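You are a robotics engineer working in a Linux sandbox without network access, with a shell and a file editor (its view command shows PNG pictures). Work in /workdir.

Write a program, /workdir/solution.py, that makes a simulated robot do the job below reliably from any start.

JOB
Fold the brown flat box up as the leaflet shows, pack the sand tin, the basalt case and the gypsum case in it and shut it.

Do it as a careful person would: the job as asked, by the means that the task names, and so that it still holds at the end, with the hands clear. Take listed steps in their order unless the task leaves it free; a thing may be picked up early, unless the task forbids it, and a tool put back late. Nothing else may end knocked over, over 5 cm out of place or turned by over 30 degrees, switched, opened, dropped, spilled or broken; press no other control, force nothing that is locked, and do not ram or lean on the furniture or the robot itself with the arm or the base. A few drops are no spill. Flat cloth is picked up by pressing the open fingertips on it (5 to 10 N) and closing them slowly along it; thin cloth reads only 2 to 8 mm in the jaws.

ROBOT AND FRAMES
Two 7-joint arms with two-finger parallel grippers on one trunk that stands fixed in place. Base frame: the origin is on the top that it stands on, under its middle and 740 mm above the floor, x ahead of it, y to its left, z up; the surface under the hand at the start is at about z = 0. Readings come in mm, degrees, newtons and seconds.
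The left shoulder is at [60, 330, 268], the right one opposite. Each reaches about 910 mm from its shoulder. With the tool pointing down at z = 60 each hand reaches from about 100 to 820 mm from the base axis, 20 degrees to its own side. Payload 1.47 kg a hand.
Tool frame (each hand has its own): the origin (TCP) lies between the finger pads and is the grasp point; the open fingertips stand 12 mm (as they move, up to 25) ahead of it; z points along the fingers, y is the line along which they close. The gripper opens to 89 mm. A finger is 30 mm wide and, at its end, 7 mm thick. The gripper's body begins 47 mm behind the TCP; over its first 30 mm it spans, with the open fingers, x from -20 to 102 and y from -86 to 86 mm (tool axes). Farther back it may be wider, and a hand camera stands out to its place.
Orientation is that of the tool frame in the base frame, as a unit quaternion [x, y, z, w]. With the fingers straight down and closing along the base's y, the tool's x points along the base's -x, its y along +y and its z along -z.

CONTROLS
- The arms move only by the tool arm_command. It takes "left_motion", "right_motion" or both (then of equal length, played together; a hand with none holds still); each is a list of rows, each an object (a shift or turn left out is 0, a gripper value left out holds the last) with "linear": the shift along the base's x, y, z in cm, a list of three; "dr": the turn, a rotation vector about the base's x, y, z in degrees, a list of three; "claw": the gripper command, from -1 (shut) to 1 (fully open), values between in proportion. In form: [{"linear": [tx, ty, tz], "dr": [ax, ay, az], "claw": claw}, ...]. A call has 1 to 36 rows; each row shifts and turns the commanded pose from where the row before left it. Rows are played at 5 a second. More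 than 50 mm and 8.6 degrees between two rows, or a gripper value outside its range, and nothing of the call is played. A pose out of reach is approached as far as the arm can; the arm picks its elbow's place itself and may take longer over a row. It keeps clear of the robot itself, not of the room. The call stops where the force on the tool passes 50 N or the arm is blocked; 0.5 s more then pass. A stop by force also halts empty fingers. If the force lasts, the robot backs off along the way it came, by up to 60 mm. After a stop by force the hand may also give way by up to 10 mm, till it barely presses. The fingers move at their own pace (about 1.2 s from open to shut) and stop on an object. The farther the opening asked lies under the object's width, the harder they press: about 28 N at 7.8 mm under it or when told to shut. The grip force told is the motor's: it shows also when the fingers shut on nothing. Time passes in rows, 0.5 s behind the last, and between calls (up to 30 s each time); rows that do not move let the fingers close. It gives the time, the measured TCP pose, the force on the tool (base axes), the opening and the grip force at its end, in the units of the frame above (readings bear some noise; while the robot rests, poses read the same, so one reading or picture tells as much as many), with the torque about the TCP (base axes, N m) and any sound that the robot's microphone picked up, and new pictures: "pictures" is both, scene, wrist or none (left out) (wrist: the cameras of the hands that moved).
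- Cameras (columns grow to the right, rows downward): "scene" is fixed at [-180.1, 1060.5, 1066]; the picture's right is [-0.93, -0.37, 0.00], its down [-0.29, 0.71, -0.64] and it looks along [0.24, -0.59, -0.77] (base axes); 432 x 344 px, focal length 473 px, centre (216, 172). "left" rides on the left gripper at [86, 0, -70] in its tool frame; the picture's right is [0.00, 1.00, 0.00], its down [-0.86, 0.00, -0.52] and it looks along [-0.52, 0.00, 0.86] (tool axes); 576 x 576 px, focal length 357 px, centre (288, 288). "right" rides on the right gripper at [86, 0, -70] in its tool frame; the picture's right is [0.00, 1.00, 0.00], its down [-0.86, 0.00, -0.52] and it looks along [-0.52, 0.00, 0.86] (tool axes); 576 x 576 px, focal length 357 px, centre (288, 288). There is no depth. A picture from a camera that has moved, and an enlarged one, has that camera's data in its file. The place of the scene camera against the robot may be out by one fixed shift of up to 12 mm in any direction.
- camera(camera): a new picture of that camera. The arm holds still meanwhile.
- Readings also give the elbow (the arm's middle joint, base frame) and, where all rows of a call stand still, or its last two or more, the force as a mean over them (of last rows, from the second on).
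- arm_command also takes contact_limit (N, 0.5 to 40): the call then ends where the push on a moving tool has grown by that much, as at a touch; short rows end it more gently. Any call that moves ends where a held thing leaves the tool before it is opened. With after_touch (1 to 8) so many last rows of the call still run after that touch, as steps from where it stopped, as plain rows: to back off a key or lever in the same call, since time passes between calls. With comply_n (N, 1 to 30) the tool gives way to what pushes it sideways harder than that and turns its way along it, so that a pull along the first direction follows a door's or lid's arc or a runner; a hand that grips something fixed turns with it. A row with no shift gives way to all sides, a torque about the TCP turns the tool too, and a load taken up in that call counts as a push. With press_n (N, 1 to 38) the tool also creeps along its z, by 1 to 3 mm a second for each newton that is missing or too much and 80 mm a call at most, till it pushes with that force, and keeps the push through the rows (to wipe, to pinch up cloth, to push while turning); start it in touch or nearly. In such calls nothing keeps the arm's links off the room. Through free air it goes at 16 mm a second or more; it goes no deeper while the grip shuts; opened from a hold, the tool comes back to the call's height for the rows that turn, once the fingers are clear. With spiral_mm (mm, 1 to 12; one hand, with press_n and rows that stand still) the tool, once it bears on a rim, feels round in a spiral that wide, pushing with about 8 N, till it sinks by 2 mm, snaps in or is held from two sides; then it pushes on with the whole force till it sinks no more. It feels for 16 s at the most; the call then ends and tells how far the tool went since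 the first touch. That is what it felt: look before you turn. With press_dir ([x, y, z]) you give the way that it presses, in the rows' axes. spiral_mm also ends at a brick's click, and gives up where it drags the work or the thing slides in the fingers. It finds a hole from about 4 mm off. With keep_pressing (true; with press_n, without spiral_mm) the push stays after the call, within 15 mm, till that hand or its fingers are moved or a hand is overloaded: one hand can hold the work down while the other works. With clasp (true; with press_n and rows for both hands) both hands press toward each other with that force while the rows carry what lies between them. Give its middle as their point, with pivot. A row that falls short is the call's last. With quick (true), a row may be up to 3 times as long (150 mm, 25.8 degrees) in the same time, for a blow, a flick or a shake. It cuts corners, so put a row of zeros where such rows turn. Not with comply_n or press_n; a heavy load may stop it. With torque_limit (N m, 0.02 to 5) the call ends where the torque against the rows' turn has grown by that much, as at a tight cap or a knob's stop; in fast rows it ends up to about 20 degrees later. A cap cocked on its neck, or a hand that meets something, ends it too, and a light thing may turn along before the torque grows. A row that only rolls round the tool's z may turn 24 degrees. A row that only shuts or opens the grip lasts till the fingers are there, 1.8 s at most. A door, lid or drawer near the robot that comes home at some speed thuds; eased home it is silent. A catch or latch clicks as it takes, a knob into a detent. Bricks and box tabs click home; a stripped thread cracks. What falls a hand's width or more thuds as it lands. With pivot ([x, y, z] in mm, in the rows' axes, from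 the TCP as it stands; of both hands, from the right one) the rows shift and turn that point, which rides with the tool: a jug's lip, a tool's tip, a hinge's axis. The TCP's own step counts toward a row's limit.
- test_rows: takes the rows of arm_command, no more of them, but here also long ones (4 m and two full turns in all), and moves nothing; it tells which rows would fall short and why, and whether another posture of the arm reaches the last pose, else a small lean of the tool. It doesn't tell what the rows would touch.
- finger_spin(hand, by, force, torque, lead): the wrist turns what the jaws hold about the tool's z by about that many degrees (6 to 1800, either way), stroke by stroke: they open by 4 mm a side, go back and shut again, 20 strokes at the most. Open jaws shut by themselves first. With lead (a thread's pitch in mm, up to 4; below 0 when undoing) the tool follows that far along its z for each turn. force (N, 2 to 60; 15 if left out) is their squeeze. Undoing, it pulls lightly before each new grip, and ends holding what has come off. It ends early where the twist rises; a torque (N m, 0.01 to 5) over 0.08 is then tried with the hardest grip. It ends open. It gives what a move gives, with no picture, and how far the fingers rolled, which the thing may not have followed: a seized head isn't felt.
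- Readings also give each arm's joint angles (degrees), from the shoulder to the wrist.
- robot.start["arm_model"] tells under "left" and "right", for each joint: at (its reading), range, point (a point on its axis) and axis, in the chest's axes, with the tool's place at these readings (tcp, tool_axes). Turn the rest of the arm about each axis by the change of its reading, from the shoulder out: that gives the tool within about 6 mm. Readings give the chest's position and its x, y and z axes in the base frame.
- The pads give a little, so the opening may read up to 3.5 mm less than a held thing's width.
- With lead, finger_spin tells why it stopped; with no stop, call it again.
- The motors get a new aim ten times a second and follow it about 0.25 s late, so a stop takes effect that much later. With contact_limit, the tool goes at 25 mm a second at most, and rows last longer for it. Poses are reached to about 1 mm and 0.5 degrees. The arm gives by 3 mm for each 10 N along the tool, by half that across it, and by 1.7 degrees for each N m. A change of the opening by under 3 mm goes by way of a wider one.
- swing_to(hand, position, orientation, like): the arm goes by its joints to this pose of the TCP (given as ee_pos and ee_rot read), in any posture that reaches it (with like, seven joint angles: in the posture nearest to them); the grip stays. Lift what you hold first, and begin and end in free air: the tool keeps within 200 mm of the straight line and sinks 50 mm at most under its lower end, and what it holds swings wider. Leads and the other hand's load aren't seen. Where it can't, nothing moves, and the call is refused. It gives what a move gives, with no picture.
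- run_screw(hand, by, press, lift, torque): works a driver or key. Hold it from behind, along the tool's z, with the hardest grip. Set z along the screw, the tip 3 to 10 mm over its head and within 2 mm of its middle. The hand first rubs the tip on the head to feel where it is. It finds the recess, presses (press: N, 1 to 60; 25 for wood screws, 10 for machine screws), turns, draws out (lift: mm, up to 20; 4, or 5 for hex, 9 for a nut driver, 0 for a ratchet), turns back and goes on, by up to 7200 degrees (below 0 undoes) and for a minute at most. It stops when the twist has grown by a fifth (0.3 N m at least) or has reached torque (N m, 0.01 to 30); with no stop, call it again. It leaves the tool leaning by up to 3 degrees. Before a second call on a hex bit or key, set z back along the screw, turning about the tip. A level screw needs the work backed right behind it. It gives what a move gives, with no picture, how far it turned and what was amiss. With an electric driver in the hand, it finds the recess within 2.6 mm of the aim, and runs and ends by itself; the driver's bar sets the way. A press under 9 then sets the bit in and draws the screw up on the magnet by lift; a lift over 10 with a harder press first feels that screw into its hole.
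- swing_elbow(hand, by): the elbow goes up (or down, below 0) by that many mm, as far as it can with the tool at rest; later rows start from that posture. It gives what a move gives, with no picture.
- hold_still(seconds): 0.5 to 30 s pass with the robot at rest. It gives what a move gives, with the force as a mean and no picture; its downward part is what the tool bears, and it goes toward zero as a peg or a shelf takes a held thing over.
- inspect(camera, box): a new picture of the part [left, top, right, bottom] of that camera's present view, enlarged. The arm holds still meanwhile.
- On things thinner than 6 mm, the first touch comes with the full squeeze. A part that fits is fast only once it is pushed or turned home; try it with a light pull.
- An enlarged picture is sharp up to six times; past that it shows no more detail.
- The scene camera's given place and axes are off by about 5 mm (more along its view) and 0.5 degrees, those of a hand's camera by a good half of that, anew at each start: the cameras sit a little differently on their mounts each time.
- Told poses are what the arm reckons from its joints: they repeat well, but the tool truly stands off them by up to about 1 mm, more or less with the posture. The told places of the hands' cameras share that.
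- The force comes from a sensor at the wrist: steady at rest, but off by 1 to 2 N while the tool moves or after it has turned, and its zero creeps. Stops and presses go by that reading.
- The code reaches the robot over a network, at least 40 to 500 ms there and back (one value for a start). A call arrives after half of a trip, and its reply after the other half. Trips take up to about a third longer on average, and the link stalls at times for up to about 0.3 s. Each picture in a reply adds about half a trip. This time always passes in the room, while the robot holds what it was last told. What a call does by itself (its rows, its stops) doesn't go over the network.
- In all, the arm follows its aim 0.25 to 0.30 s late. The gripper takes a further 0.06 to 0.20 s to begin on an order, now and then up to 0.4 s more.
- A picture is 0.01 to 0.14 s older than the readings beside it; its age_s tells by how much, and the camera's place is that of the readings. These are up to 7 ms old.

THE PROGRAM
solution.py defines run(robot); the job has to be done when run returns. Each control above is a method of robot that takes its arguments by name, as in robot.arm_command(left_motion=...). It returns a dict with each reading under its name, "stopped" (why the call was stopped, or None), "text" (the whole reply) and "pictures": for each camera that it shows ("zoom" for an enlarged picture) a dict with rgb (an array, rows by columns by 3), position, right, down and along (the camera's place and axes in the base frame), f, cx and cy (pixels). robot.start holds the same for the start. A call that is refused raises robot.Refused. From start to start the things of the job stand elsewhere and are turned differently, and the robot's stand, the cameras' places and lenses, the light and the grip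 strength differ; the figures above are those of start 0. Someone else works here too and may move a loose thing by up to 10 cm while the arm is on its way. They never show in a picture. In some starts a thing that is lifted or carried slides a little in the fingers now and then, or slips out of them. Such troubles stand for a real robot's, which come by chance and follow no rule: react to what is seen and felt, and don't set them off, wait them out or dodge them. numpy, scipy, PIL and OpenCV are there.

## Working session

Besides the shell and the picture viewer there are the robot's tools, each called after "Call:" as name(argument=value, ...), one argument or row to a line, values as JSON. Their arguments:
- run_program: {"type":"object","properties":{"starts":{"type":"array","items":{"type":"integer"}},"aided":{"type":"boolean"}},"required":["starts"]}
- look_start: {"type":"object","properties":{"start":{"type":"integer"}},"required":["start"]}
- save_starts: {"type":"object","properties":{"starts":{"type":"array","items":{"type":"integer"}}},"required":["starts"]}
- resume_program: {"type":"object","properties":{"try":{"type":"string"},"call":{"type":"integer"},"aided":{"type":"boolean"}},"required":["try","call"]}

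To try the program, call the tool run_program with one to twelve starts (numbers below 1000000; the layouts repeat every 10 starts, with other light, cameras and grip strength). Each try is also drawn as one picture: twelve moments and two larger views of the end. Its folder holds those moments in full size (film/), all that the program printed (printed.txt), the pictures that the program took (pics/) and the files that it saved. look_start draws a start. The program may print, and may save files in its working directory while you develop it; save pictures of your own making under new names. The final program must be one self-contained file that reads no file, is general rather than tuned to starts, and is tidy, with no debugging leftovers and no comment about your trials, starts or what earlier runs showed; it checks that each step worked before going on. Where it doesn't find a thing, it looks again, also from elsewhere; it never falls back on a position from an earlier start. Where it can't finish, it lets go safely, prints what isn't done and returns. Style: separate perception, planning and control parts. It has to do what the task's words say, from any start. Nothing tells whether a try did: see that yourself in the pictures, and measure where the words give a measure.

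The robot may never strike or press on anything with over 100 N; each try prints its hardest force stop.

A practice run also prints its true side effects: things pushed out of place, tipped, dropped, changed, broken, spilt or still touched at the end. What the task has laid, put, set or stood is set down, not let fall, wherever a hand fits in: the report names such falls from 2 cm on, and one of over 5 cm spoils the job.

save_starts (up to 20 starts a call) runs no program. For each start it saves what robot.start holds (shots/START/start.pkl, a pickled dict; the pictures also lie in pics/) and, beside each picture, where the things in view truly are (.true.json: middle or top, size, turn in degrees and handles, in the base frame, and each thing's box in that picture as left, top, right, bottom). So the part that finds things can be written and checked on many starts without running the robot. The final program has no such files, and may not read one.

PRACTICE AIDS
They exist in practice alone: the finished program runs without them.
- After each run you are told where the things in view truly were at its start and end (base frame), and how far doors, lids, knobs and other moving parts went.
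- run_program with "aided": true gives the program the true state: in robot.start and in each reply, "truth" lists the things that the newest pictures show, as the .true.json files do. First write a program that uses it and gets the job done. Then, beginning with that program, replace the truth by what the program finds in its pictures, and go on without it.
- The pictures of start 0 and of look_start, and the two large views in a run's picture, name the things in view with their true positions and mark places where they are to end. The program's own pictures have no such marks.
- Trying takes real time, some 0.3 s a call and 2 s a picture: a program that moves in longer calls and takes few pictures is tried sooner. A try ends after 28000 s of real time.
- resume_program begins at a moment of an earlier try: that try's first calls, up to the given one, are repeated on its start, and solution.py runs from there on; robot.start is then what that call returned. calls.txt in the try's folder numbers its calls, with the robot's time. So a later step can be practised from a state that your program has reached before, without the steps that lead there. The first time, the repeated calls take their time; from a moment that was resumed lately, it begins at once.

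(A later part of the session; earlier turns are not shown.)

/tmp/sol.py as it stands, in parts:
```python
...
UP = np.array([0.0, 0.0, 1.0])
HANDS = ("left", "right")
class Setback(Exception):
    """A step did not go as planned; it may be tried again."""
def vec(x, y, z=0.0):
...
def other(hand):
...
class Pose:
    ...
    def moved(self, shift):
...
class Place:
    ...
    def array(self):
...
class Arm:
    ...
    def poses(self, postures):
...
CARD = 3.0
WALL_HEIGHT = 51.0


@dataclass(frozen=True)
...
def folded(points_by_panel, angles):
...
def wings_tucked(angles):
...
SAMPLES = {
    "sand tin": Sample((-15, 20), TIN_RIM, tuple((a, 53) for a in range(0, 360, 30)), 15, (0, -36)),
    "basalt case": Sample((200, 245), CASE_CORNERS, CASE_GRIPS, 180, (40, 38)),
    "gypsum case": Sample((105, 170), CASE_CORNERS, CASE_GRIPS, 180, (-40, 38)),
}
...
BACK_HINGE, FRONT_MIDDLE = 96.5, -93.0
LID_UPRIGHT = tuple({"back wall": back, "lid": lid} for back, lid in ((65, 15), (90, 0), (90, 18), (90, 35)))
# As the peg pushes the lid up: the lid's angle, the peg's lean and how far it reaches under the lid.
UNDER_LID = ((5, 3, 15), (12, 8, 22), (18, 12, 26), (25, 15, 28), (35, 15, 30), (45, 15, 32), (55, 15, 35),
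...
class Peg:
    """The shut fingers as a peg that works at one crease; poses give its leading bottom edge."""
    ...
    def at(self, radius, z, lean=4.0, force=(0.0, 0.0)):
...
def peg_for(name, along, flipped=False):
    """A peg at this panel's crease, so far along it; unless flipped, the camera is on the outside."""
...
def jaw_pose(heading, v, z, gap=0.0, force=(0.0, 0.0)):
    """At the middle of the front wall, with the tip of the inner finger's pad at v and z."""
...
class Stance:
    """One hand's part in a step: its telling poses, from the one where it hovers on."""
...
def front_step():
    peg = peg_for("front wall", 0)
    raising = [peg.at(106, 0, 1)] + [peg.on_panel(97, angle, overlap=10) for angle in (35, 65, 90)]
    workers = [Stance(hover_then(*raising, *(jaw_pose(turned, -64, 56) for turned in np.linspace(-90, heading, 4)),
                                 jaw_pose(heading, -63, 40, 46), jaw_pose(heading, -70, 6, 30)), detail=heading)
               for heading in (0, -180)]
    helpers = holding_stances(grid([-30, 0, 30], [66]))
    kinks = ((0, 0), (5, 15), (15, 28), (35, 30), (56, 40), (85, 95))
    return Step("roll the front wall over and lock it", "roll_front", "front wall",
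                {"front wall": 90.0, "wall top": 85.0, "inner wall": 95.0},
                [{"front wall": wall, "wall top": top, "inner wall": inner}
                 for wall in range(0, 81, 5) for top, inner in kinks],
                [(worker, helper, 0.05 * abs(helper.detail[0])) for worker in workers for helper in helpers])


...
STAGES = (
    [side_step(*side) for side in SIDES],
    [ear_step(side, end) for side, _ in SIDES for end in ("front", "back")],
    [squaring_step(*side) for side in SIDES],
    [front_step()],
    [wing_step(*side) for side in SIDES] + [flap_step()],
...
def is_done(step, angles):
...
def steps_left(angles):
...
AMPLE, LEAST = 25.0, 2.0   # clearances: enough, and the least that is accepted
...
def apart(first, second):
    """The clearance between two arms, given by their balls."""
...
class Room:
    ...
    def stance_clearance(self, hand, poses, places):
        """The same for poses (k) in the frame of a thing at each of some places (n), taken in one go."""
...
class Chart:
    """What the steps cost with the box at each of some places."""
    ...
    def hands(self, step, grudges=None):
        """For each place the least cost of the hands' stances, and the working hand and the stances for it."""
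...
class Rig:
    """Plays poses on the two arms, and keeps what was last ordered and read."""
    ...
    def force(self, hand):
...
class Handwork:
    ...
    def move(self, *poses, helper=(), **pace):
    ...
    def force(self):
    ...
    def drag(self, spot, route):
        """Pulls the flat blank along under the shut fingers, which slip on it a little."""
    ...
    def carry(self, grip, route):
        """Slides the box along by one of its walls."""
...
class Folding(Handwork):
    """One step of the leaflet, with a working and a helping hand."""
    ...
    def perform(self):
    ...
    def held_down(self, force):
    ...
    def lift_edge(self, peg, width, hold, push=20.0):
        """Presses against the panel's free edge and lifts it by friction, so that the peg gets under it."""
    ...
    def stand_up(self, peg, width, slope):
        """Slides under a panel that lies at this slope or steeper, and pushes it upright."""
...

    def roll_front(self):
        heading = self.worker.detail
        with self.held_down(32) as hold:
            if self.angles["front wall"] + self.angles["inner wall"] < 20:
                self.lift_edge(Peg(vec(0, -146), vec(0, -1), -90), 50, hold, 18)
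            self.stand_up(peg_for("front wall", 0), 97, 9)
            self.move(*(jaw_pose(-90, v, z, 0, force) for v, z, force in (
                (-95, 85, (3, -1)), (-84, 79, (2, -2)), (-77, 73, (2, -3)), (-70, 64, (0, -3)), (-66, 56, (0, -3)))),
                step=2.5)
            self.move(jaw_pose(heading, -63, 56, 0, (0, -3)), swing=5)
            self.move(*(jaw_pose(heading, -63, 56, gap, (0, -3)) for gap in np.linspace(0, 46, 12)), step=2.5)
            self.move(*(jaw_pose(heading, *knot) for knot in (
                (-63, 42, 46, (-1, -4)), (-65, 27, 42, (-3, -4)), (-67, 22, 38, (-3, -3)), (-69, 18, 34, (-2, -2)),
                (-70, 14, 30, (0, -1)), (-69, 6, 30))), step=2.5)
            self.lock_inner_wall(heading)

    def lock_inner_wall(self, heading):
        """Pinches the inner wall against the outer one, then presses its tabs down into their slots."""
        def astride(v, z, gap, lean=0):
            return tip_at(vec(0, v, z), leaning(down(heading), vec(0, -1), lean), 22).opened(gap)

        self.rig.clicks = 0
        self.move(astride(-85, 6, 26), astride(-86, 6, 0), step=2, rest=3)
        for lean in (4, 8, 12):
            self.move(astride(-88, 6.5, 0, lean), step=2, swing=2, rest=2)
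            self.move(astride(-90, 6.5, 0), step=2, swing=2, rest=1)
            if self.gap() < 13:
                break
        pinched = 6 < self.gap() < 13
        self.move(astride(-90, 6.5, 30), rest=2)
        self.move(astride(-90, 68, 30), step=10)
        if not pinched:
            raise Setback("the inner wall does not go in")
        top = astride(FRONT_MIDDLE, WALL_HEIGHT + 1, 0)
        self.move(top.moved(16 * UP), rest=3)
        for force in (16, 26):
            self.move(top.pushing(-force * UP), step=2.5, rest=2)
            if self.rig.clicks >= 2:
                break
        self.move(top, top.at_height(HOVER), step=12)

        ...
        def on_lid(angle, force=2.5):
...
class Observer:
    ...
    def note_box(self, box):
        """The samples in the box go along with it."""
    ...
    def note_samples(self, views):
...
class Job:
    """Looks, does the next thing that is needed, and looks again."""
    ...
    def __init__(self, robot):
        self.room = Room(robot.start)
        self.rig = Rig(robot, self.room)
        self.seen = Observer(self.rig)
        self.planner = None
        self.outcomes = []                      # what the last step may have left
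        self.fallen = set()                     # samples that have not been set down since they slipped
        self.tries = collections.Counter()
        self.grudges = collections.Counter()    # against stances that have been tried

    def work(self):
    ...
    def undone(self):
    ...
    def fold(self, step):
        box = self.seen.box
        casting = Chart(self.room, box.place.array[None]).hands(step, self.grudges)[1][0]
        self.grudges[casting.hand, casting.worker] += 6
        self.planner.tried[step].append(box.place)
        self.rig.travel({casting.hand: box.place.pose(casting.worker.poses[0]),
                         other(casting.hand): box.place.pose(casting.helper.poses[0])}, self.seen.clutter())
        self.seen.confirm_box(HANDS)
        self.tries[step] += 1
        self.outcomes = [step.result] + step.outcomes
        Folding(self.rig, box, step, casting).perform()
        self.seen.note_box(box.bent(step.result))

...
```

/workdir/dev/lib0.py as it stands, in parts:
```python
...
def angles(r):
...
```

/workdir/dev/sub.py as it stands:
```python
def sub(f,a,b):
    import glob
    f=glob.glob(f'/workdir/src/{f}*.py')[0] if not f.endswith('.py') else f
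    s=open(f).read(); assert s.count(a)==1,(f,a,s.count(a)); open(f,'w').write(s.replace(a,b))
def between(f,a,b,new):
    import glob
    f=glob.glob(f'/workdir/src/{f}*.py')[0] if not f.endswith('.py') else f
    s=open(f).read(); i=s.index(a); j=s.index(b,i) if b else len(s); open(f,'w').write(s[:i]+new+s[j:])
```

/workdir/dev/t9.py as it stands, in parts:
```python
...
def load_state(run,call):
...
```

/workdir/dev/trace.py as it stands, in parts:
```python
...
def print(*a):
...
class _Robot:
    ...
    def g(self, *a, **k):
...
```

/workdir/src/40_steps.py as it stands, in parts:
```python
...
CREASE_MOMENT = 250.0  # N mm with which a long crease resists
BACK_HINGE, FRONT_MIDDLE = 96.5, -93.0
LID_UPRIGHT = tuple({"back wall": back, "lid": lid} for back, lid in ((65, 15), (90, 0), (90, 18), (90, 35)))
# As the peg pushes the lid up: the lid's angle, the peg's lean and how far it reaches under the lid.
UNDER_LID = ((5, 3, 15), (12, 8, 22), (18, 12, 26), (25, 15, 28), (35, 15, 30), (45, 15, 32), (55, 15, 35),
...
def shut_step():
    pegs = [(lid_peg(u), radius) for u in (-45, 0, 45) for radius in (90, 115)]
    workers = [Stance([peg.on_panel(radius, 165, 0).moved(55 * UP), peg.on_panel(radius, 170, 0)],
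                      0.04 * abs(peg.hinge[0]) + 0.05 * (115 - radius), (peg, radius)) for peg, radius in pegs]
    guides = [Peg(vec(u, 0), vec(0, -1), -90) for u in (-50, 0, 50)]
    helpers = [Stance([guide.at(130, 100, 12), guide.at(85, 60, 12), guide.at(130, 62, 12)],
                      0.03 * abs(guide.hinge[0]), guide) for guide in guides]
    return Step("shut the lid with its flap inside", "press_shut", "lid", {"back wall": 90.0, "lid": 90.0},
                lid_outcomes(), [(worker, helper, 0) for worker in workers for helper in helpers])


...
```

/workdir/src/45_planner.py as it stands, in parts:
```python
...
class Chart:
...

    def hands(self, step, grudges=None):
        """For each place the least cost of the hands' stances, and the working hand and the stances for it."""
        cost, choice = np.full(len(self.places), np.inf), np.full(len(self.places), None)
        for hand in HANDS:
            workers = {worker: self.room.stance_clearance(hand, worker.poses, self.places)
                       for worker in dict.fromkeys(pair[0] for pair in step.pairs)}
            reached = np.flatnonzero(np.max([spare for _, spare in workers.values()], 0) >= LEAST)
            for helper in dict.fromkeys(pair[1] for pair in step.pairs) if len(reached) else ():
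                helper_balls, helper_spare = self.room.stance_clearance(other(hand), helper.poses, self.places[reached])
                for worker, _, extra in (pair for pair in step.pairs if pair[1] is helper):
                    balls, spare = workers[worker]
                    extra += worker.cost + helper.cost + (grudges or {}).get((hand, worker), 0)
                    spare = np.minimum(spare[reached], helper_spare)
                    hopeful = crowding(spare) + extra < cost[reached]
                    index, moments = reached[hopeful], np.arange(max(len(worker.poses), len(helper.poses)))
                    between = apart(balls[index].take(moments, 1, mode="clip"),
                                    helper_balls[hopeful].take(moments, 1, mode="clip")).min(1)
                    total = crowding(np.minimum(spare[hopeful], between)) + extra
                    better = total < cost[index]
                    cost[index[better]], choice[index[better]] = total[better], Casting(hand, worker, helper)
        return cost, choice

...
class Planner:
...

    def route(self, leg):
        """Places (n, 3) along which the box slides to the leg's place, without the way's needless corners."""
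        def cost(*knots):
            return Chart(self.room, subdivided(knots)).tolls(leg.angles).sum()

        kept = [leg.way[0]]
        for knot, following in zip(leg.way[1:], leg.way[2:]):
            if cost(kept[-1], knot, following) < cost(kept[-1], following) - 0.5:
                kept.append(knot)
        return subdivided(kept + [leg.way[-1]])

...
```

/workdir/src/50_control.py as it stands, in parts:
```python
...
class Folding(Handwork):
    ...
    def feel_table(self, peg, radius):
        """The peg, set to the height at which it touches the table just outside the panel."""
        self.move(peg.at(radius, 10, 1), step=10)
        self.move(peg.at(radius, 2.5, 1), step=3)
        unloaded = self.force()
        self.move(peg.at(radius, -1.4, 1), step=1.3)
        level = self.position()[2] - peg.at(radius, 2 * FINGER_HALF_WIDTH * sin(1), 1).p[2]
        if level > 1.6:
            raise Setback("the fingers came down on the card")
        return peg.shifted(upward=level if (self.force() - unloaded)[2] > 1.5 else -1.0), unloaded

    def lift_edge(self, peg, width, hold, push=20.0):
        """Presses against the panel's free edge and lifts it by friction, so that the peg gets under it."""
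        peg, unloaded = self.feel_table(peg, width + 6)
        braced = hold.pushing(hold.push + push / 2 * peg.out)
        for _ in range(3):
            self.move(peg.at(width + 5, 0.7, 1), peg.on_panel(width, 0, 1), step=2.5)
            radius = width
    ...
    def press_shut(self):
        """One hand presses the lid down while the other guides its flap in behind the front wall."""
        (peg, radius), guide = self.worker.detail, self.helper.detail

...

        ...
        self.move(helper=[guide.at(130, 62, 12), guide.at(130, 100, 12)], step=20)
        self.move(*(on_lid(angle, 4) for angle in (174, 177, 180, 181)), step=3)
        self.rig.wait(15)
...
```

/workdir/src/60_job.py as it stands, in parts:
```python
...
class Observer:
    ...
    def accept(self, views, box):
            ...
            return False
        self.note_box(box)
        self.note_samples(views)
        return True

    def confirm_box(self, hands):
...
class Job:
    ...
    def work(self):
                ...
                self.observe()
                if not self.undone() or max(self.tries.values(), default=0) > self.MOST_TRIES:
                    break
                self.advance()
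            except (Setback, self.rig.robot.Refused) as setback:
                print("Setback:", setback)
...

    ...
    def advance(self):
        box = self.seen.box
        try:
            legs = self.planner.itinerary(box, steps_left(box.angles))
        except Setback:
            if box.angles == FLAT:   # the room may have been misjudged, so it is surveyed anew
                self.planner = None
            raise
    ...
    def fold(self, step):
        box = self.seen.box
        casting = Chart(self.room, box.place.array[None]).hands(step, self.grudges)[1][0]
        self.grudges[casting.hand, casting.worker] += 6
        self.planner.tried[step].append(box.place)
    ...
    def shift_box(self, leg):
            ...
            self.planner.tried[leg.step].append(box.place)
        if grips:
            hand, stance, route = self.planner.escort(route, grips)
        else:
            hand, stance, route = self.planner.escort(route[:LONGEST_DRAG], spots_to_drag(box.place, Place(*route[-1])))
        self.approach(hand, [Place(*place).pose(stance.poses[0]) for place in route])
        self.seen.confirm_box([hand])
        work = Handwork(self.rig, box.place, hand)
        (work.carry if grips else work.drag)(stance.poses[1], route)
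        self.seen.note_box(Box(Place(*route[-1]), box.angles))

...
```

```bash
cd /workdir && grep ' look ' runs/057_start147/log.txt | tail -6; for k in 0 1 3 4 5 6 8 9; do grep ' look ' runs/057_start14$k/log.txt | tail -3 | cut -d' ' -f3- | tr '\n' '|'; echo; done; sed -n '/#649\] FOLD/,/#657 /p' runs/057_start142/detail.txt | cut -c1-200 | head -14; for r in 055_start130 055_start131 055_start133 055_start134 055_start139 054_start128 054_start126; do grep ' look ' runs/$r/log.txt | tail -3 | cut -d' ' -f4- | tr '\n' '|'; echo; done
```

```text
[1738 #689] look [316,242,195] agree 0.96 BW=85 L=66 LW=87 RW=87
[1773 #710] look [317,242,196] agree 0.98 BW=92 L=75
[1808 #731] look [317,243,196] agree 0.99
[1859 #751] look [320,251,195] agree 0.99
[1896 #772] look [321,253,195] agree 0.98
[1930 #793] look [321,254,195] agree 0.98
look [286,97,179] agree 0.95|look [283,90,178] agree 0.95 BW=85 L=66 LS=93 LW=87 RS=91 RW=87|look [284,90,178] agree 0.93 BW=90 L=86|
look [229,-52,0] agree 0.98|look [232,-37,2] agree 0.97 BW=84 L=67 LW=87 RS=92 RW=87|look [231,-37,3] agree 1.00 BW=90 L=86 LS=91|
look [228,-51,0] agree 0.97|look [231,-35,1] agree 0.97 BW=84 L=67 LW=87 RS=93 RW=87|look [232,-36,1] agree 0.97 BW=90 L=86|
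look [240,126,180] agree 0.94|look [240,120,180] agree 0.97 BW=85 L=67 LW=87 RW=87|look [240,121,180] agree 0.93 BW=90 L=86 RS=93|
look [313,226,196] agree 0.96|look [314,224,197] agree 0.94 BW=86 L=64 LW=87 RW=87|look [314,225,197] agree 0.94 BW=90 L=86 LS=92|
look [235,125,180] agree 0.95|look [240,115,183] agree 0.96 BW=86 L=71 LW=87 RS=91 RW=87|look [239,115,183] agree 0.99 BW=90 L=91|
look [257,102,179] agree 0.92|look [261,92,182] agree 0.97 BW=85 L=67 LW=87 RS=91 RW=87|look [261,92,182] agree 0.95 BW=90 L=87|
look [257,101,180] agree 0.93|look [259,89,181] agree 0.94 BW=86 L=66 LS=92 LW=87 RW=87|look [260,89,181] agree 0.97 BW=90 L=86|
[1507 #649] FOLD raise the lid's flap r [-40,390] h 90 helper [-40,170] h 0
   1511 #650 l [-40.1,169.8,5.2] F[0,4,0] g0.0 q[64,7,-1,147,1,25,-112]
   1514 #651 l [-40.4,170.1,2.4] F[-2,6,28] g0.0 q[64,7,-1,149,2,22,-112]
   1517 #652 r [-40.3,388.7,9.8] F[0,-1,1] g0.0 q[26,-23,0,178,2,25,108]
   1518 #653 r [-40.5,388.8,1.9] F[0,-1,1] g0.0 q[26,-20,0,178,3,22,107]
[1518 #654]   NOTE arm_command stopped in row 3 (right hand): the force on the tool passed its limit at 50 N (the readings are from after the stop); the commanded pose is now the measured one
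   1520 #654 r [-40.9,388.6,0.5] F[0,-1,1] g0.0 q[26,-20,0,178,3,21,107]
[1520 #654] Setback: stopped in row 3 (right hand): the force on the tool passed its limit at 50 N (the readings are from after the stop); the commanded pose is now the measured one
   1522 #656 r [-40.9,388.6,0.4] F[0,-1,1] g0.0 q[26,-20,0,178,3,21,107]
   1525 #657 r [-41.1,389.1,105.8] F[0,-1,0] g0.0 q[25,-47,1,172,2,55,108]
[262,126,188] agree 0.97 err [-0.1,-1.0,0.0]|[267,117,190] agree 0.96 err [-0.5,-0.0,0.3] BW=85(84) L=67(66) LBE=89(89) LW=87(88) RS=91(90) RW=87(87)|[267,118,190] agree 0.96 err [0.3,0.6,0.2] BW=90(90) L=86(92) F=93(91) LS=93(90) RBE=89(90)|
[216,-74,0] agree 0.96 err [-0.9,2.5,0.1]|[218,-69,3] agree 0.89 err [-0.8,2.5,-0.1] BW=84(83) L=65(63) LS=90(91) LW=87(89) RW=87(89) sand [220,-105,6] true [223.0, -109.0, 13.0] basa [255,-27,4] true [258.0, -31.0, 13.0] gyps [177,-31,7] true [180.0, -35.0, 13.0]|[219,-68,3] agree 0.97 err [0.1,2.1,0.1] BW=90(90) L=86(91) F=94(91) LBE=89(90) basa [256,-26,4] true [258.0, -30.0, 13.0] gyps [178,-30,7] true [180.0, -35.0, 13.0]|
[228,-50,0] agree 0.97 err [1.4,-1.1,-0.3]|[230,-42,3] agree 0.96 err [0.9,-1.9,0.1] BW=85(83) L=66(66) LW=87(88) RS=92(90) RW=87(88)|[229,-43,3] agree 0.93 err [0.4,-2.8,0.1] BW=90(90) L=86(92) F=93(90) LS=91(90) LBE=89(90)|
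[251,101,180] agree 0.93 err [1.5,-0.6,-0.2]|[255,90,183] agree 0.96 err [0.7,-0.6,-0.1] BW=86(84) L=70(70) LW=87(87) RW=87(87)|[255,92,183] agree 0.96 err [0.8,0.8,-0.3] BW=90(90) L=86(91) F=93(92) RBE=89(90)|
[252,102,179] agree 0.95 err [-0.7,1.1,-0.2]|[253,96,182] agree 0.96 err [-1.7,0.8,-0.2] BW=87(85) L=70(70) LW=87(87) RS=91(89) RW=87(87)|[253,96,182] agree 1.00 err [-0.8,2.0,0.0] BW=90(90) L=91(91) F=95(91) LBE=89(90)|
[255,99,179] agree 0.98 err [0.9,-0.4,-0.0]|[258,89,182] agree 0.93 err [0.8,-0.7,-0.1] BW=85(84) L=66(66) LS=91(89) LW=87(87) RW=87(87)|[258,89,181] agree 0.94 err [0.7,-0.7,-0.1] BW=92(90) L=85(90) F=88(91) RS=92(89)|
[241,125,180] agree 0.92 err [1.2,-0.9,0.0]|[246,113,183] agree 0.95 err [1.5,0.5,0.3] BW=84(84) L=67(66) LS=92(90) LW=87(87) RS=92(91) RW=87(89)|[245,114,183] agree 0.97 err [0.3,0.9,0.3] BW=91(90) L=85(91) F=89(92) LS=90(89) RBE=89(90)|
```

```bash
cd /workdir/dev && cat > t17.py <<'E'
from t9 import *
room,box,st=load_state('057_start142',875); step=STAGES[-1][0]
for pl in ([204,77,180],box.place.array):
  pl=np.array(pl,float)[None]; print(pl)
  for h in HANDS:
    W={w:room.stance_clearance(h,w.poses,pl) for w in dict.fromkeys(p[0] for p in step.pairs)}
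    G={g:room.stance_clearance(other(h),g.poses,pl) for g in dict.fromkeys(p[1] for p in step.pairs)}
    print(h,'guides',[(g.detail.hinge[0],round(s[0])) for g,(b,s) in G.items()])
    for w,(b,s) in W.items():
        m=np.arange(3); print('   ',w.detail[0].hinge[0],w.detail[1],np.round(s[0]),[round(float(apart(b.take(m,1,mode='clip'),gb.take(m,1,mode='clip')).min())) for gb,_ in G.values()])
E
python3 t17.py
```

```text
[[204.  77. 180.]]
left guides [(np.float64(-50.0), 75), (np.float64(0.0), 45), (np.float64(50.0), 1)]
    -45.0 90 63.0 [-100, -84, -63]
    -45.0 115 63.0 [-109, -93, -59]
    0.0 90 102.0 [-76, -107, -84]
    0.0 115 99.0 [-76, -110, -91]
    45.0 90 82.0 [-51, -82, -113]
    45.0 115 80.0 [-64, -79, -106]
right guides [(np.float64(-50.0), 9), (np.float64(0.0), -33), (np.float64(50.0), -64)]
    -45.0 90 18.0 [24, 36, 71]
    -45.0 115 17.0 [0, 17, 54]
    0.0 90 13.0 [39, 23, 39]
    0.0 115 11.0 [21, 0, 21]
    45.0 90 6.0 [71, 36, 24]
    45.0 115 6.0 [54, 17, 0]
[[210.6  65.4 185.3]]
left guides [(np.float64(-50.0), 72), (np.float64(0.0), 34), (np.float64(50.0), -15)]
    -45.0 90 56.0 [-97, -77, -47]
    -45.0 115 58.0 [-111, -86, -47]
    0.0 90 95.0 [-90, -101, -72]
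    0.0 115 97.0 [-92, -108, -81]
    45.0 90 86.0 [-59, -97, -102]
    45.0 115 92.0 [-69, -96, -103]
right guides [(np.float64(-50.0), 0), (np.float64(0.0), -38), (np.float64(50.0), -64)]
    -45.0 90 25.0 [24, 36, 71]
    -45.0 115 23.0 [0, 17, 54]
    0.0 90 20.0 [39, 23, 39]
    0.0 115 18.0 [21, 0, 21]
    45.0 90 14.0 [71, 36, 24]
    45.0 115 12.0 [54, 17, 0]
```

```bash
cd /workdir && for r in runs/057*; do grep -A8 'FOLD shut' $r/detail.txt | sed -n '1p;5,6p;8p' | sed 's/ q\[.*//; s/.*inside//; s/^ *[0-9]* #[0-9]*//; s/g0.0//; s/h -\?90//g' | tr '\n' ' '; echo; done; grep -A8 'FOLD shut' runs/057_start147/detail.txt | sed -n '21,29p' | cut -c1-70; grep -B4 'REFUSED' runs/057_start147/detail.txt | cut -c1-200; grep '^ *326 ' runs/057_start147/calls.txt
```

```text
 r [-45,23]  helper [0,-105]   l [0.5,-99.5,57.7] F[0,-1,0]   r [-45.1,24.4,65.8] F[0,1,5]   r [-44.8,23.2,49.1] F[0,0,6]  
 l [45,23]  helper [50,-105]   r [49.6,-99.2,56.3] F[-4,-4,-3]   l [45.2,23.7,67.2] F[0,0,4]   l [44.7,22.8,48.9] F[0,0,5]  

 l [45,23]  helper [50,-105]   r [49.4,-99.5,57.2] F[0,-1,1]   l [44.5,23.5,66.9] F[1,-1,3]   l [43.7,22.9,49.1] F[1,-1,3]  
 r [-45,23]  helper [-50,-105]   l [-49.9,-100.2,56.8] F[0,0,0]   r [-44.1,24.4,66.6] F[1,0,4]   r [-43.9,23.5,48.9] F[1,0,7]  
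 r [0,23]  helper [-50,-105]   l [-49.8,-99.8,56.1] F[0,-1,0]   r [0.7,22.8,66.1] F[1,0,3]   r [1.0,21.6,49.6] F[1,1,6]  
 r [-45,23]  helper [-50,-105]   l [-50.3,-99.2,56.5] F[1,-1,-1]   r [-44.1,23.8,67.1] F[1,0,2]   r [-44.3,22.5,51.0] F[1,-1,6]  
 r [0,23]  helper [0,-105]   l [0.1,-99.9,56.8] F[0,-1,1]   r [0.0,23.3,71.2] F[3,6,11]   r [-0.2,23.1,71.2] F[2,6,11]  
 r [0,23]  helper [-50,-105]   l [-50.2,-99.0,56.7] F[1,-2,-2]   r [1.0,25.0,67.4] F[0,0,3]   r [1.3,23.6,50.3] F[0,1,6]  
 r [-45,23]  helper [-50,-105]   l [-50.4,-99.5,57.4] F[-1,0,0]   r [-45.0,24.2,66.6] F[-1,0,3]   r [-44.3,23.5,49.5] F[-1,-1,5]  
[1818 #737] FOLD shut the lid with its flap inside r [45,23] h 90 help
   1822 #738 r [45.8,27.5,80.3] F[0,1,0] g0.0 q[67,28,1,100,0,52,142]
   1825 #739 l [-0.5,-116.6,56.7] F[1,0,1] g0.0 q[-13,-37,-5,176,14,42
   1826 #740 r [45.1,25.6,74.0] F[-1,1,1] g0.0 q[67,29,1,100,0,51,142]
   1828 #741 l [-0.4,-99.2,56.6] F[1,-2,0] g0.0 q[-10,-36,-2,176,16,41
   1829 #742 r [45.2,24.1,71.4] F[2,6,10] g0.0 q[67,29,1,100,0,51,142]
   1831 #743 l [-0.9,-144.9,97.3] F[0,-1,1] g0.0 q[-20,-44,-7,172,9,54
   1833 #744 r [41.6,18.1,70.0] F[5,9,33] g0.0 q[67,29,1,100,0,48,142]
   1853 #746 r [44.2,24.9,130.6] F[0,1,0] g0.0 q[67,25,1,96,0,59,142]
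[854 #322] look [216,175,164] agree 0.97 RBE=89
   858 #323 r [158.1,-31.6,355.5] F[0,0,0] g32.4 q[67,-30,3,120,2,91,131]
   860 #324 swing l [302,190,400] q[31,-36,-1,120,0,96,118]
   862 #325 swing r [128,20,225] q[77,-22,2,139,1,63,84]
[862 #326]   REFUSED swing_to it found no way there; nothing moved
326 863.4 s hold_still
```

```bash
cd /workdir/dev && python3 - <<'E'
from sub import *
between('50','''        unloaded = self.force()
        self.move(on_lid(150)''','''        self.move(*(on_lid(angle, 4)''','''        unloaded = self.force()
        self.move(on_lid(150), on_lid(160), step=5)
        self.move(helper=[guide.at(120, 71, GUIDE_LEAN), guide.at(102, 61, GUIDE_LEAN)], step=6)
        for reach in (81.5, 78.5, 75.5):
            self.move(on_lid(164), step=5)
            self.move(helper=[guide.at(reach, 61, GUIDE_LEAN)], step=3)
            self.move(on_lid(170.5, 3), step=3)
            if (self.force() - unloaded)[2] < 8:
                break
        else:
            raise Setback("the flap has caught on the front wall")
        self.move(helper=[guide.at(112, 63, GUIDE_LEAN), self.helper.poses[0]], step=20)
''')
sub('40','''for u in (-50, 0, 50)]
    helpers = [Stance([guide.at(130, 100, 12), guide.at(85, 60, 12), guide.at(130, 62, 12)],
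''','''for u in (-60, -30, 0, 30, 60)]
    helpers = [Stance([guide.at(radius, z, GUIDE_LEAN) for radius, z in ((120, 100), (80, 61), (115, 63))],
''')
sub('40','BACK_HINGE, FRONT_MIDDLE = 96.5, -93.0\n','BACK_HINGE, FRONT_MIDDLE = 96.5, -93.0\nGUIDE_LEAN = 15.0      # of the peg down which the lid\'s flap slides into the box\n')
sub('45','''    def hands(self, step, grudges=None):
''','''    def hands(self, step, grudges=None, leeway=0.0):
''')
sub('45','''            reached = np.flatnonzero(np.max([spare for _, spare in workers.values()], 0) >= LEAST)''','''            reached = np.flatnonzero(np.max([spare for _, spare in workers.values()], 0) + leeway >= LEAST)''')
sub('45','spare = np.minimum(spare[reached], helper_spare)','spare = np.minimum(spare[reached], helper_spare) + leeway')
sub('40','> 175.5','> 173.5')
sub('60','''        casting = Chart(self.room, box.place.array[None]).hands(step, self.grudges)[1][0]
''','''        casting = self.planner.casting(step, box.place, self.grudges)
''')
sub('45','''    def route(self, leg):''','''    def casting(self, step, place, grudges):
        """The hands and stances for a step at this place; if need be, they make do with less room."""
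        for leeway in (0, 10, 20):
            casting = Chart(self.room, place.array[None]).hands(step, grudges, leeway)[1][0]
            if casting:
                return casting
        raise Setback("there is no room for the hands")

    def route(self, leg):''')
sub('60','''        box = self.seen.box
        try:
''','''        box = self.seen.box
        if wings_tucked(box.angles):   # nothing can be packed or shifted any more
            self.fold(STAGES[-1][0])
            return
        try:
''')
sub('60','''                if not self.undone() or max(''','''                if not steps_left(self.seen.box.angles) or max(''')
sub('60','''        self.note_box(box)
        self.note_samples(views)
        return True''','''        self.note_box(box)
        if not wings_tucked(box.angles):
            self.note_samples(views)
        return True''')
sub('60','''            except (Setback, self.rig.robot.Refused) as setback:''','''            except (Setback, self.rig.robot.Refused, ValueError) as setback:''')
sub('60','''        (work.carry if grips else work.drag)(stance.poses[1], route)
''','''        if grips:
            work.carry(stance.poses[1].moved(9 * UP * any(map(self.seen.packed, SAMPLES))), route)
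        else:
            work.drag(stance.poses[1], route)
''')
E
cat > t18.py <<'E'
from t9 import *
room,box,st=load_state('057_start142',875); step=STAGES[-1][0]
for lw in (0,10,20):
    c,ch=Chart(room,box.place.array[None]).hands(step,None,lw); print(lw,c,ch[0] and (ch[0].hand,ch[0].worker.detail[0].hinge,ch[0].helper.detail.hinge))
E
python3 t18.py; cd ..; python3 dev/build.py 057_start147 689
```

```text
0 [31.2] ('right', array([ 0. , 96.5, 48.5]), array([-60.,   0.,   0.]))
10 [6.9] ('right', array([ 0. , 96.5, 48.5]), array([-60.,   0.,   0.]))
20 [1.8] ('right', array([ 0. , 96.5, 48.5]), array([-60.,   0.,   0.]))
```

Call:
resume_program(
  try="057_start147",
  call=689,
  aided=true,
)

```text
start 147: the program ran to its end; ended at 1799 s after 25 calls; force stops 0; side effects: none; picture: runs/058_start147/film.png
truly, at the start (base frame, mm): brown flat box middle [111.0, -160.0, 2.0], turned -178.0 degrees; sand tin middle [62.0, 203.0, 10.0], turned 41.0 degrees; basalt case middle [92.0, 103.0, 10.0], turned 75.0 degrees; box leaflet middle [438.0, -207.0, 133.0], turned -78.0 degrees; brown flat box left side middle [227.0, -156.0, 2.0], turned to 0.0 degrees (shut 90.0, open 0.0); brown flat box left front ear middle [222.0, -33.0, 2.0], turned to -0.0 degrees (shut 90.0, open 0.0); brown flat box left back ear middle [231.0, -276.0, 2.0], turned to 0.0 degrees (shut 90.0, open 0.0)
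truly, at the end (base frame, mm): brown flat box inside top [314.0, 244.0, 3.0], turned -164.0 degrees; brown flat box wall top middle [288.0, 336.0, 50.0], turned to 81.4 degrees (shut 90.0, open 0.0); brown flat box inner wall middle [289.0, 332.0, 27.0], turned to 97.6 degrees (shut 90.0, open 0.0); brown flat box front wall middle [287.0, 339.0, 26.0], turned to 89.5 degrees (shut 90.0, open 0.0); brown flat box back wall middle [340.0, 153.0, 26.0], turned to 90.4 degrees (shut 90.0, open 0.0); brown flat box lid middle [315.0, 241.0, 46.0], turned to 91.6 degrees (shut 90.0, open 0.0); brown flat box right lid wing middle [229.0, 220.0, 27.0], turned to 87.8 degrees (shut 90.0, open 0.0); brown flat box left lid wing middle [398.0, 268.0, 27.0], turned to 87.8 degrees (shut 90.0, open 0.0); brown flat box right side middle [225.0, 221.0, 26.0], turned to 89.8 degrees (shut 90.0, open 0.0); brown flat box left side middle [401.0, 271.0, 26.0], turned to 89.4 degrees (shut 90.0, open 0.0)
truly, parts that move: brown flat box left side turns from 90 (shut) to 0 (open) degrees: 0 at the start, 0 to 146.7 on the way, 89.4 at the end; brown flat box left front ear turns from 90 (shut) to 0 (open) degrees: -0 at the start, -27.9 to 167.2 on the way, 89.6 at the end; brown flat box left back ear turns from 90 (shut) to 0 (open) degrees: 0 at the start, -27.9 to 165.7 on the way, 89.9 at the end; brown flat box left lid wing turns from 90 (shut) to 0 (open) degrees: 0 at the start, 0 to 115.8 on the way, 87.8 at the end; brown flat box back wall turns from 90 (shut) to 0 (open) degrees: -0 at the start, -0.4 to 90.5 on the way, 90.4 at the end; brown flat box lid turns from 90 (shut) to 0 (open) degrees: 0 at the start, -1.1 to 91.6 on the way, 91.6 at the end; brown flat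 box lid flap turns from 90 (shut) to 0 (open) degrees: 0 at the start, 0 to 152.3 on the way, 91.1 at the end; brown flat box inner wall turns from 90 (shut) to 0 (open) degrees: 0 at the start, 0 to 108.4 on the way, 97.6 at the end
```

```bash
cd /workdir && grep -v swing runs/058_start147/detail.txt | cut -c1-150; python3 - <<'E'
import sys; sys.path.insert(0,'dev')
import glob
print(sorted(glob.glob('runs/058_start147/film/*')))
E
ls pics | head -40
```

```text
   1748 #692 l [281.8,364.4,368.0] F[-1,0,1] g88.8 q[-10,-48,0,130,1,98,96] | r [351.7,114.2,367.7] F[1,-1,0] g88.8 q[57,12,0,76,0,91,131]
[1748 #694] look [313,246,196] agree 0.96 err [-0.1,-0.0,-0.0] FW=90(90) WT=85(81) IW=95(98) BW=86(84) L=64(64) F=92(87) LS=91(90) LFE=89(90) LBE=89(8
   1751 #695 l [281.9,364.3,355.6] F[-1,0,1] g0.0 q[-10,-48,0,130,1,98,96] | r [351.7,114.0,355.2] F[1,-1,0] g0.0 q[57,12,0,76,0,91,131]
   1756 #698 l [276.6,375.2,95.9] F[-1,0,1] g0.0 q[-19,-44,-9,172,10,55,74] | r [319.2,222.0,129.9] F[1,-1,0] g0.0 q[65,31,0,87,0,62,139]
[1756 #700] FOLD shut the lid with its flap inside r [0,23] h 90 helper [0,-101] h -90
   1760 #701 r [0.5,26.7,80.5] F[-1,1,2] g0.0 q[65,34,0,91,0,55,139]
   1763 #702 l [0.3,-116.9,57.6] F[1,-1,1] g0.0 q[-14,-37,-8,176,14,43,74]
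   1764 #703 r [0.8,25.2,74.3] F[-1,2,2] g0.0 q[65,34,0,91,0,54,139]
   1766 #704 l [0.2,-96.1,57.1] F[0,-1,1] g0.0 q[-10,-37,-5,176,17,42,78]
   1768 #705 r [0.9,22.5,66.1] F[0,4,4] g0.0 q[65,35,0,91,0,54,139]
   1770 #706 l [-0.4,-134.9,96.6] F[1,0,1] g0.0 q[-19,-44,-8,172,11,55,74]
   1772 #707 r [1.0,21.5,48.2] F[1,1,6] g0.0 q[65,37,0,91,0,52,140]
   1792 #709 r [-1.2,24.1,129.9] F[0,1,0] g0.0 q[65,31,0,87,0,62,139]
   1798 #712 l [277.4,371.5,367.4] F[-1,0,1] g88.3 q[-12,-48,0,130,0,98,94] | r [348.2,121.0,367.8] F[1,-1,0] g88.8 q[59,14,-2,75,0,92,132]
[1798 #714] look [312,247,196] agree 0.98 err [-0.8,0.8,-0.1] BW=90(90) L=86(92) F=92(91) sand [302,283,-6] true [306.0, 286.0, 13.0] basa [285,199,17
[1798 #714] END [] cpu 5
['runs/058_start147/film/00_0s.png', 'runs/058_start147/film/01_36s.png', 'runs/058_start147/film/02_91s.png', 'runs/058_start147/film/03_206s.png', 'runs/058_start147/film/04_293s.png', 'runs/058_start147/film/05_419s.png', 'runs/058_start147/film/06_601s.png', 'runs/058_start147/film/07_843s.png', 'runs/058_start147/film/08_1100s.png', 'runs/058_start147/film/09_1358s.png', 'runs/058_start147/film/10_1590s.png', 'runs/058_start147/film/11_1799s.png']
leaf.png
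m.png
ortho.png
scenes.png
scenes2.png
```

View /workdir/runs/057_start144/film.png

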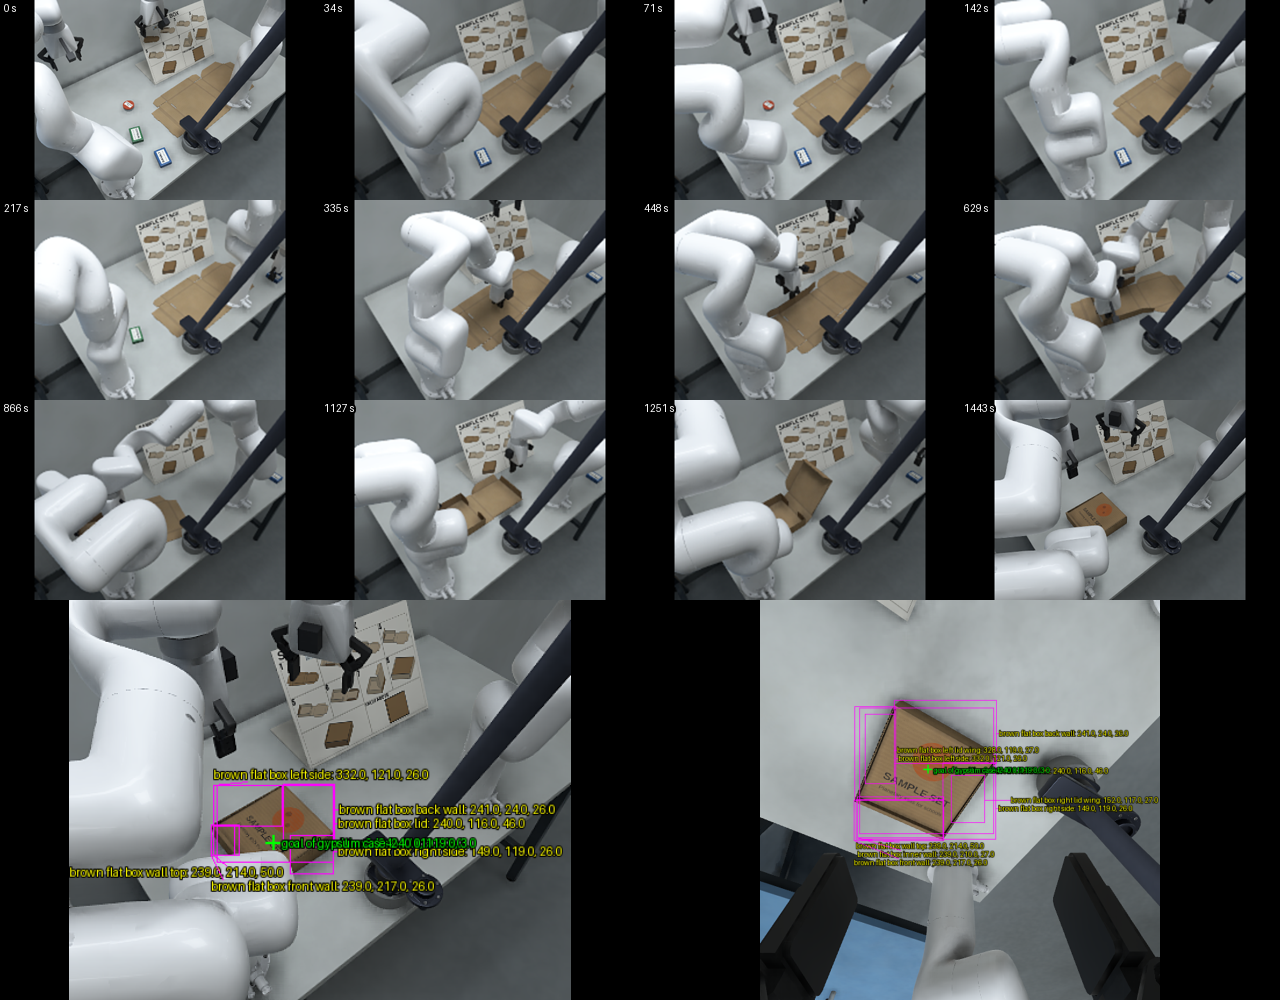

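View /workdir/pics/leaf.png

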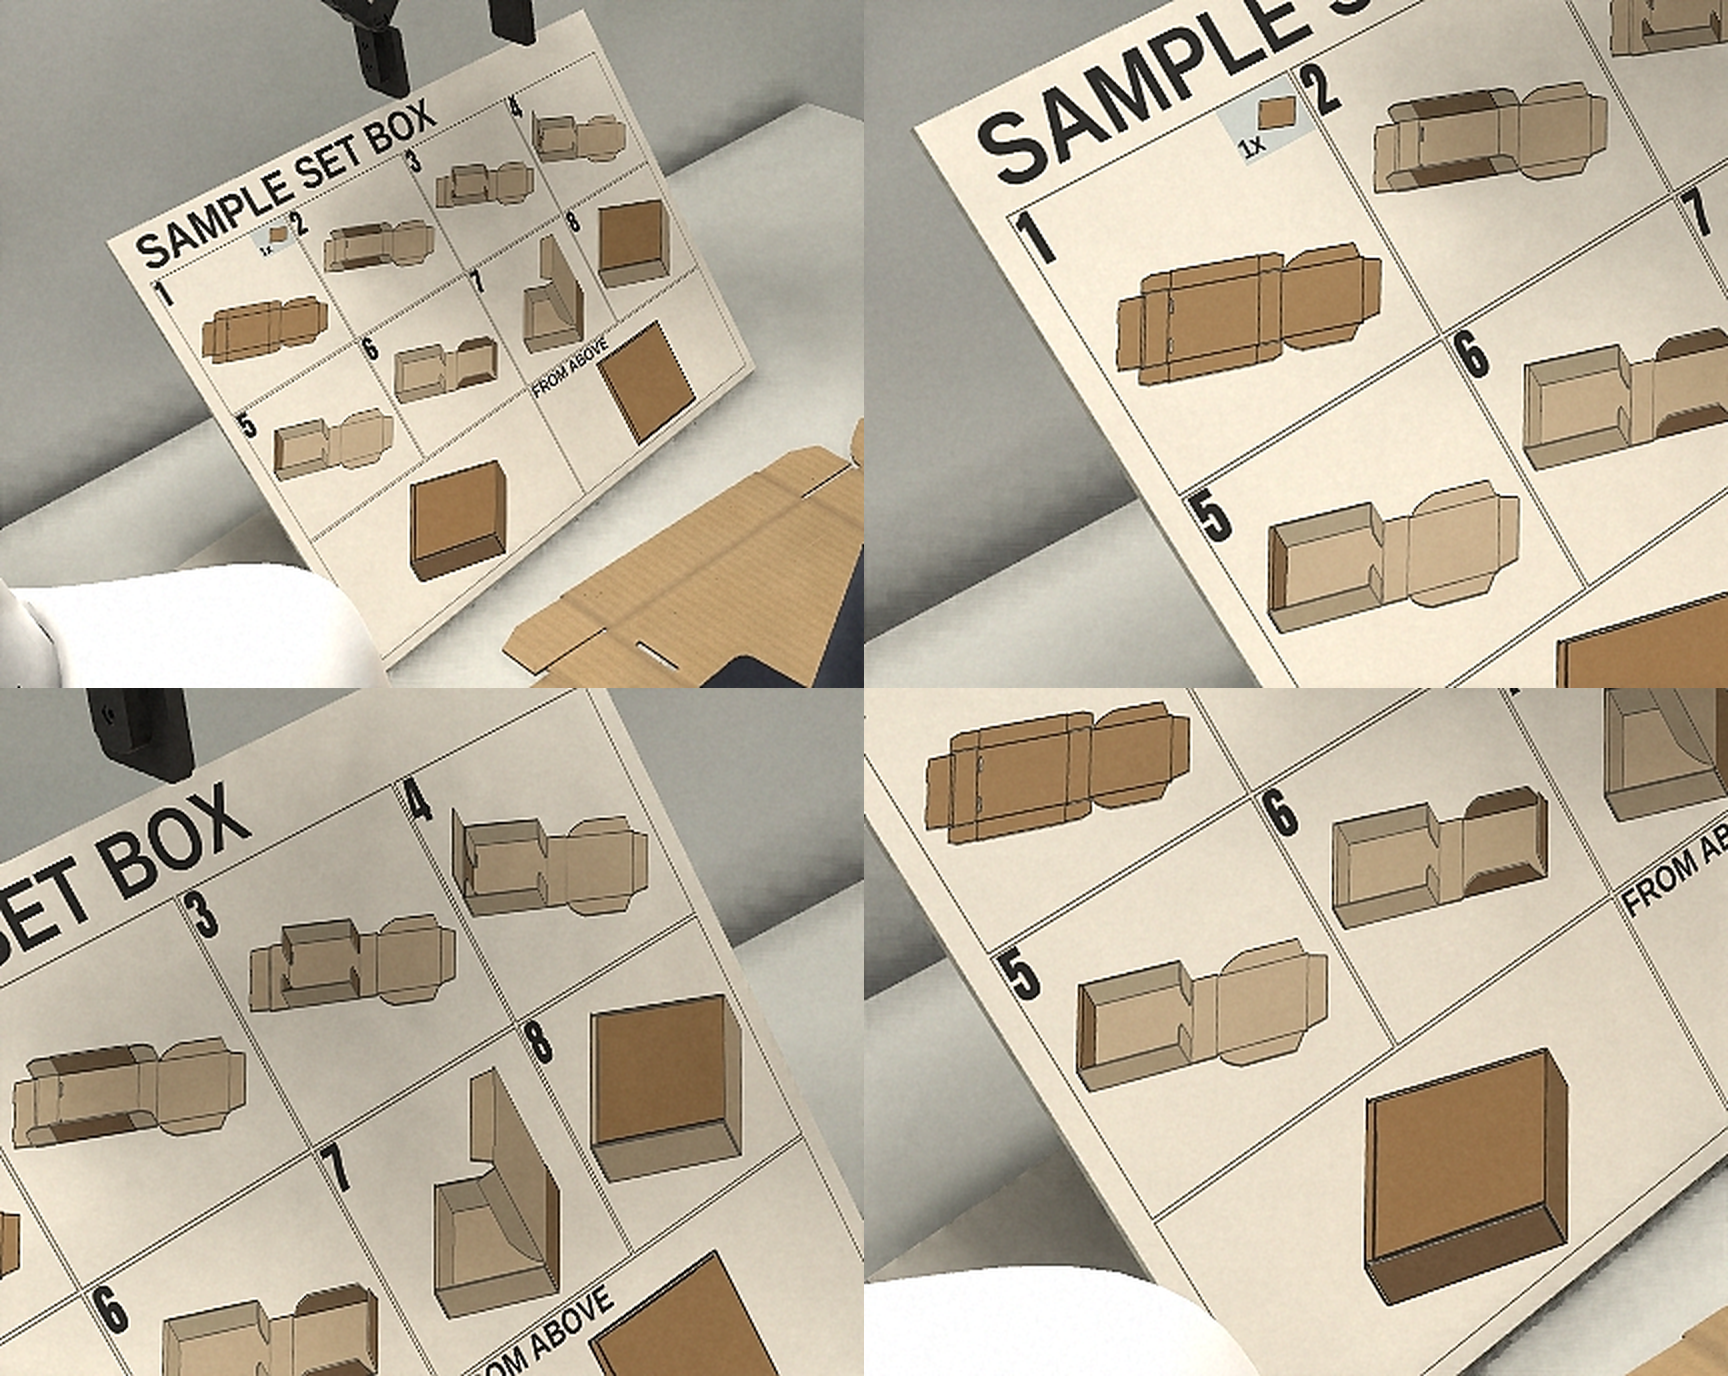

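```bash
cd /workdir/dev && python3 - <<'E'
from sub import *
between('50','''    def roll_front(self):''','''            self.move(jaw_pose(heading, -63, 56, 0, (0, -3)), swing=5)''','''    def stand_front_wall(self, hold):
        """Leaves the peg against the inner wall with the front wall upright; tells at what height."""
        kink = self.angles["wall top"] + self.angles["inner wall"]
        if kink < 55:
            if self.angles["front wall"] + self.angles["inner wall"] < 20:
                self.lift_edge(Peg(vec(0, -146), vec(0, -1), -90), 50, hold, 18)
            self.stand_up(peg_for("front wall", 0), 97, 9)
            return 86
        way = [folded({"inner wall": vec(0, -182)[None]}, {**self.angles, "front wall": angle})[0]
               for angle in np.linspace(0, 90, 10)]
        self.move(*(jaw_pose(-90, min(v, -66), max(z, 56), 0, (2, -2)) for _, v, z in way), step=5)
        return way[-1][2]

    def roll_front(self):
        heading = self.worker.detail
        with self.held_down(32) as hold:
            height = self.stand_front_wall(hold)
            self.move(*(jaw_pose(-90, v, z, 0, force) for v, z, force in OVER_FRONT_WALL if z < height), step=2.5)
''')
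sub('40','''# As the peg pushes the lid up''','''# As the peg bends the inner wall over: its v and z, and its push along them.
OVER_FRONT_WALL = ((-95, 85, (3, -1)), (-84, 79, (2, -2)), (-77, 73, (2, -3)), (-70, 64, (0, -3)), (-66, 56, (0, -3)))
# As the peg pushes the lid up''')
sub('40','kinks = ((0, 0), (5, 15), (15, 28), (35, 30), (56, 40), (85, 95))','kinks = ((0, 0), (5, 15), (15, 28), (35, 30), (56, 40), (65, 60), (85, 95))')
sub('50','''        self.rig.clicks = 0
''','')
sub('60','''        self.outcomes = []                      # what the last step may have left
''','''        self.outcomes = []                      # what the last step may have left
        self.unsure = None                      # a step that may look done without being so
''')
sub('60','''        if wings_tucked(box.angles):   # nothing can be packed or shifted any more
            self.fold(STAGES[-1][0])
            return
''','''        if wings_tucked(box.angles):   # nothing can be packed or shifted any more
            self.fold(STAGES[-1][0])
            return
        if self.unsure and is_done(self.unsure, box.angles):
            self.fold(self.unsure)
            return
''')
sub('60','''        Folding(self.rig, box, step, casting).perform()
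''','''        self.unsure = step if step.kind in ("fold_ear", "roll_front") and self.tries[step] < 3 else None
        Folding(self.rig, box, step, casting).perform()
        if step.kind != "roll_front" or self.rig.clicks >= TABS:
            self.unsure = None
''')
sub('50','self.rig.clicks >= 2','self.rig.clicks >= TABS')
sub('20','WALL_HEIGHT = 51.0\n','WALL_HEIGHT = 51.0\nTABS = 2   # of the inner wall; each clicks as it goes home\n')
E
cat > x3.py <<'E'
Job.MOST_SETBACKS=26; Job.MOST_TRIES=5; Job.MOST_ACTIONS=75
_F={'left':None,'done':set()}
_CALLS={'raise_side':(4,15,.35),'fold_ear':(3,7,.3),'roll_front':(10,21,1),'raise_wing':(4,15,.35),'raise_flap':(4,15,.5),'raise_back':(4,15,1),'tuck_wings':(2,5,1),'press_shut':(1,8,1)}
_perform=Folding.perform
def _perf(w):
    rng=_F.setdefault('rng',np.random.default_rng(int(abs(w.place.x*1e4))))
    lo,hi,p=_CALLS.get(w.step.kind,(0,1,0))
    _F['left']=int(rng.integers(lo,hi)) if w.step not in _F['done'] and rng.random()<p else None
    _F['done'].add(w.step); _F['n']=_F['left']
    try: _perform(w)
    finally: _F['left']=None
Folding.perform=_perf
_play=Rig.play
def _pl(r,paths,**k):
    if _F['left'] is not None:
        _F['left']-=1
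        if _F['left']<=0:
            _F['left']=None; s=_F['rng'].random(); _play(r,{h:p[:int(len(p)*s)+1] for h,p in paths.items()},**k)
            raise Setback(f"INJ {_F['n']}+{s:.1f}")
    _play(r,paths,**k)
Rig.play=_pl
E
cd ..; python3 dev/build.py -x dev/x3.py; cd dev; timeout 400 python3 fake.py 3
```

```text
L3: <0s n2 c-47> pick(l,53,0) put(-50,600) pick(l,48,0) put(225,650) rais:rs <6s n3 c29> pick(l,48,0) put(100,650) CARRY(240,-25,0;c26) rais:ls fold:lbe fold:rfe fold:rbe CARRY(228,25,8;c26) fold:lfe roll:fw roll:fw roll:fw CARRY(240,-125,0;c25) rais:lw rais:rw rais:f rais:bw pick(l,53,0) put(241,-155) pick(l,48,0) put(281,-82) pick(l,48,0) put(200,-86) tuck:l pres:l The box is folded, packed and shut.
   t 1096 calls 431 cpu 115 route cpu,n [ 16.4 140. ] 65
```

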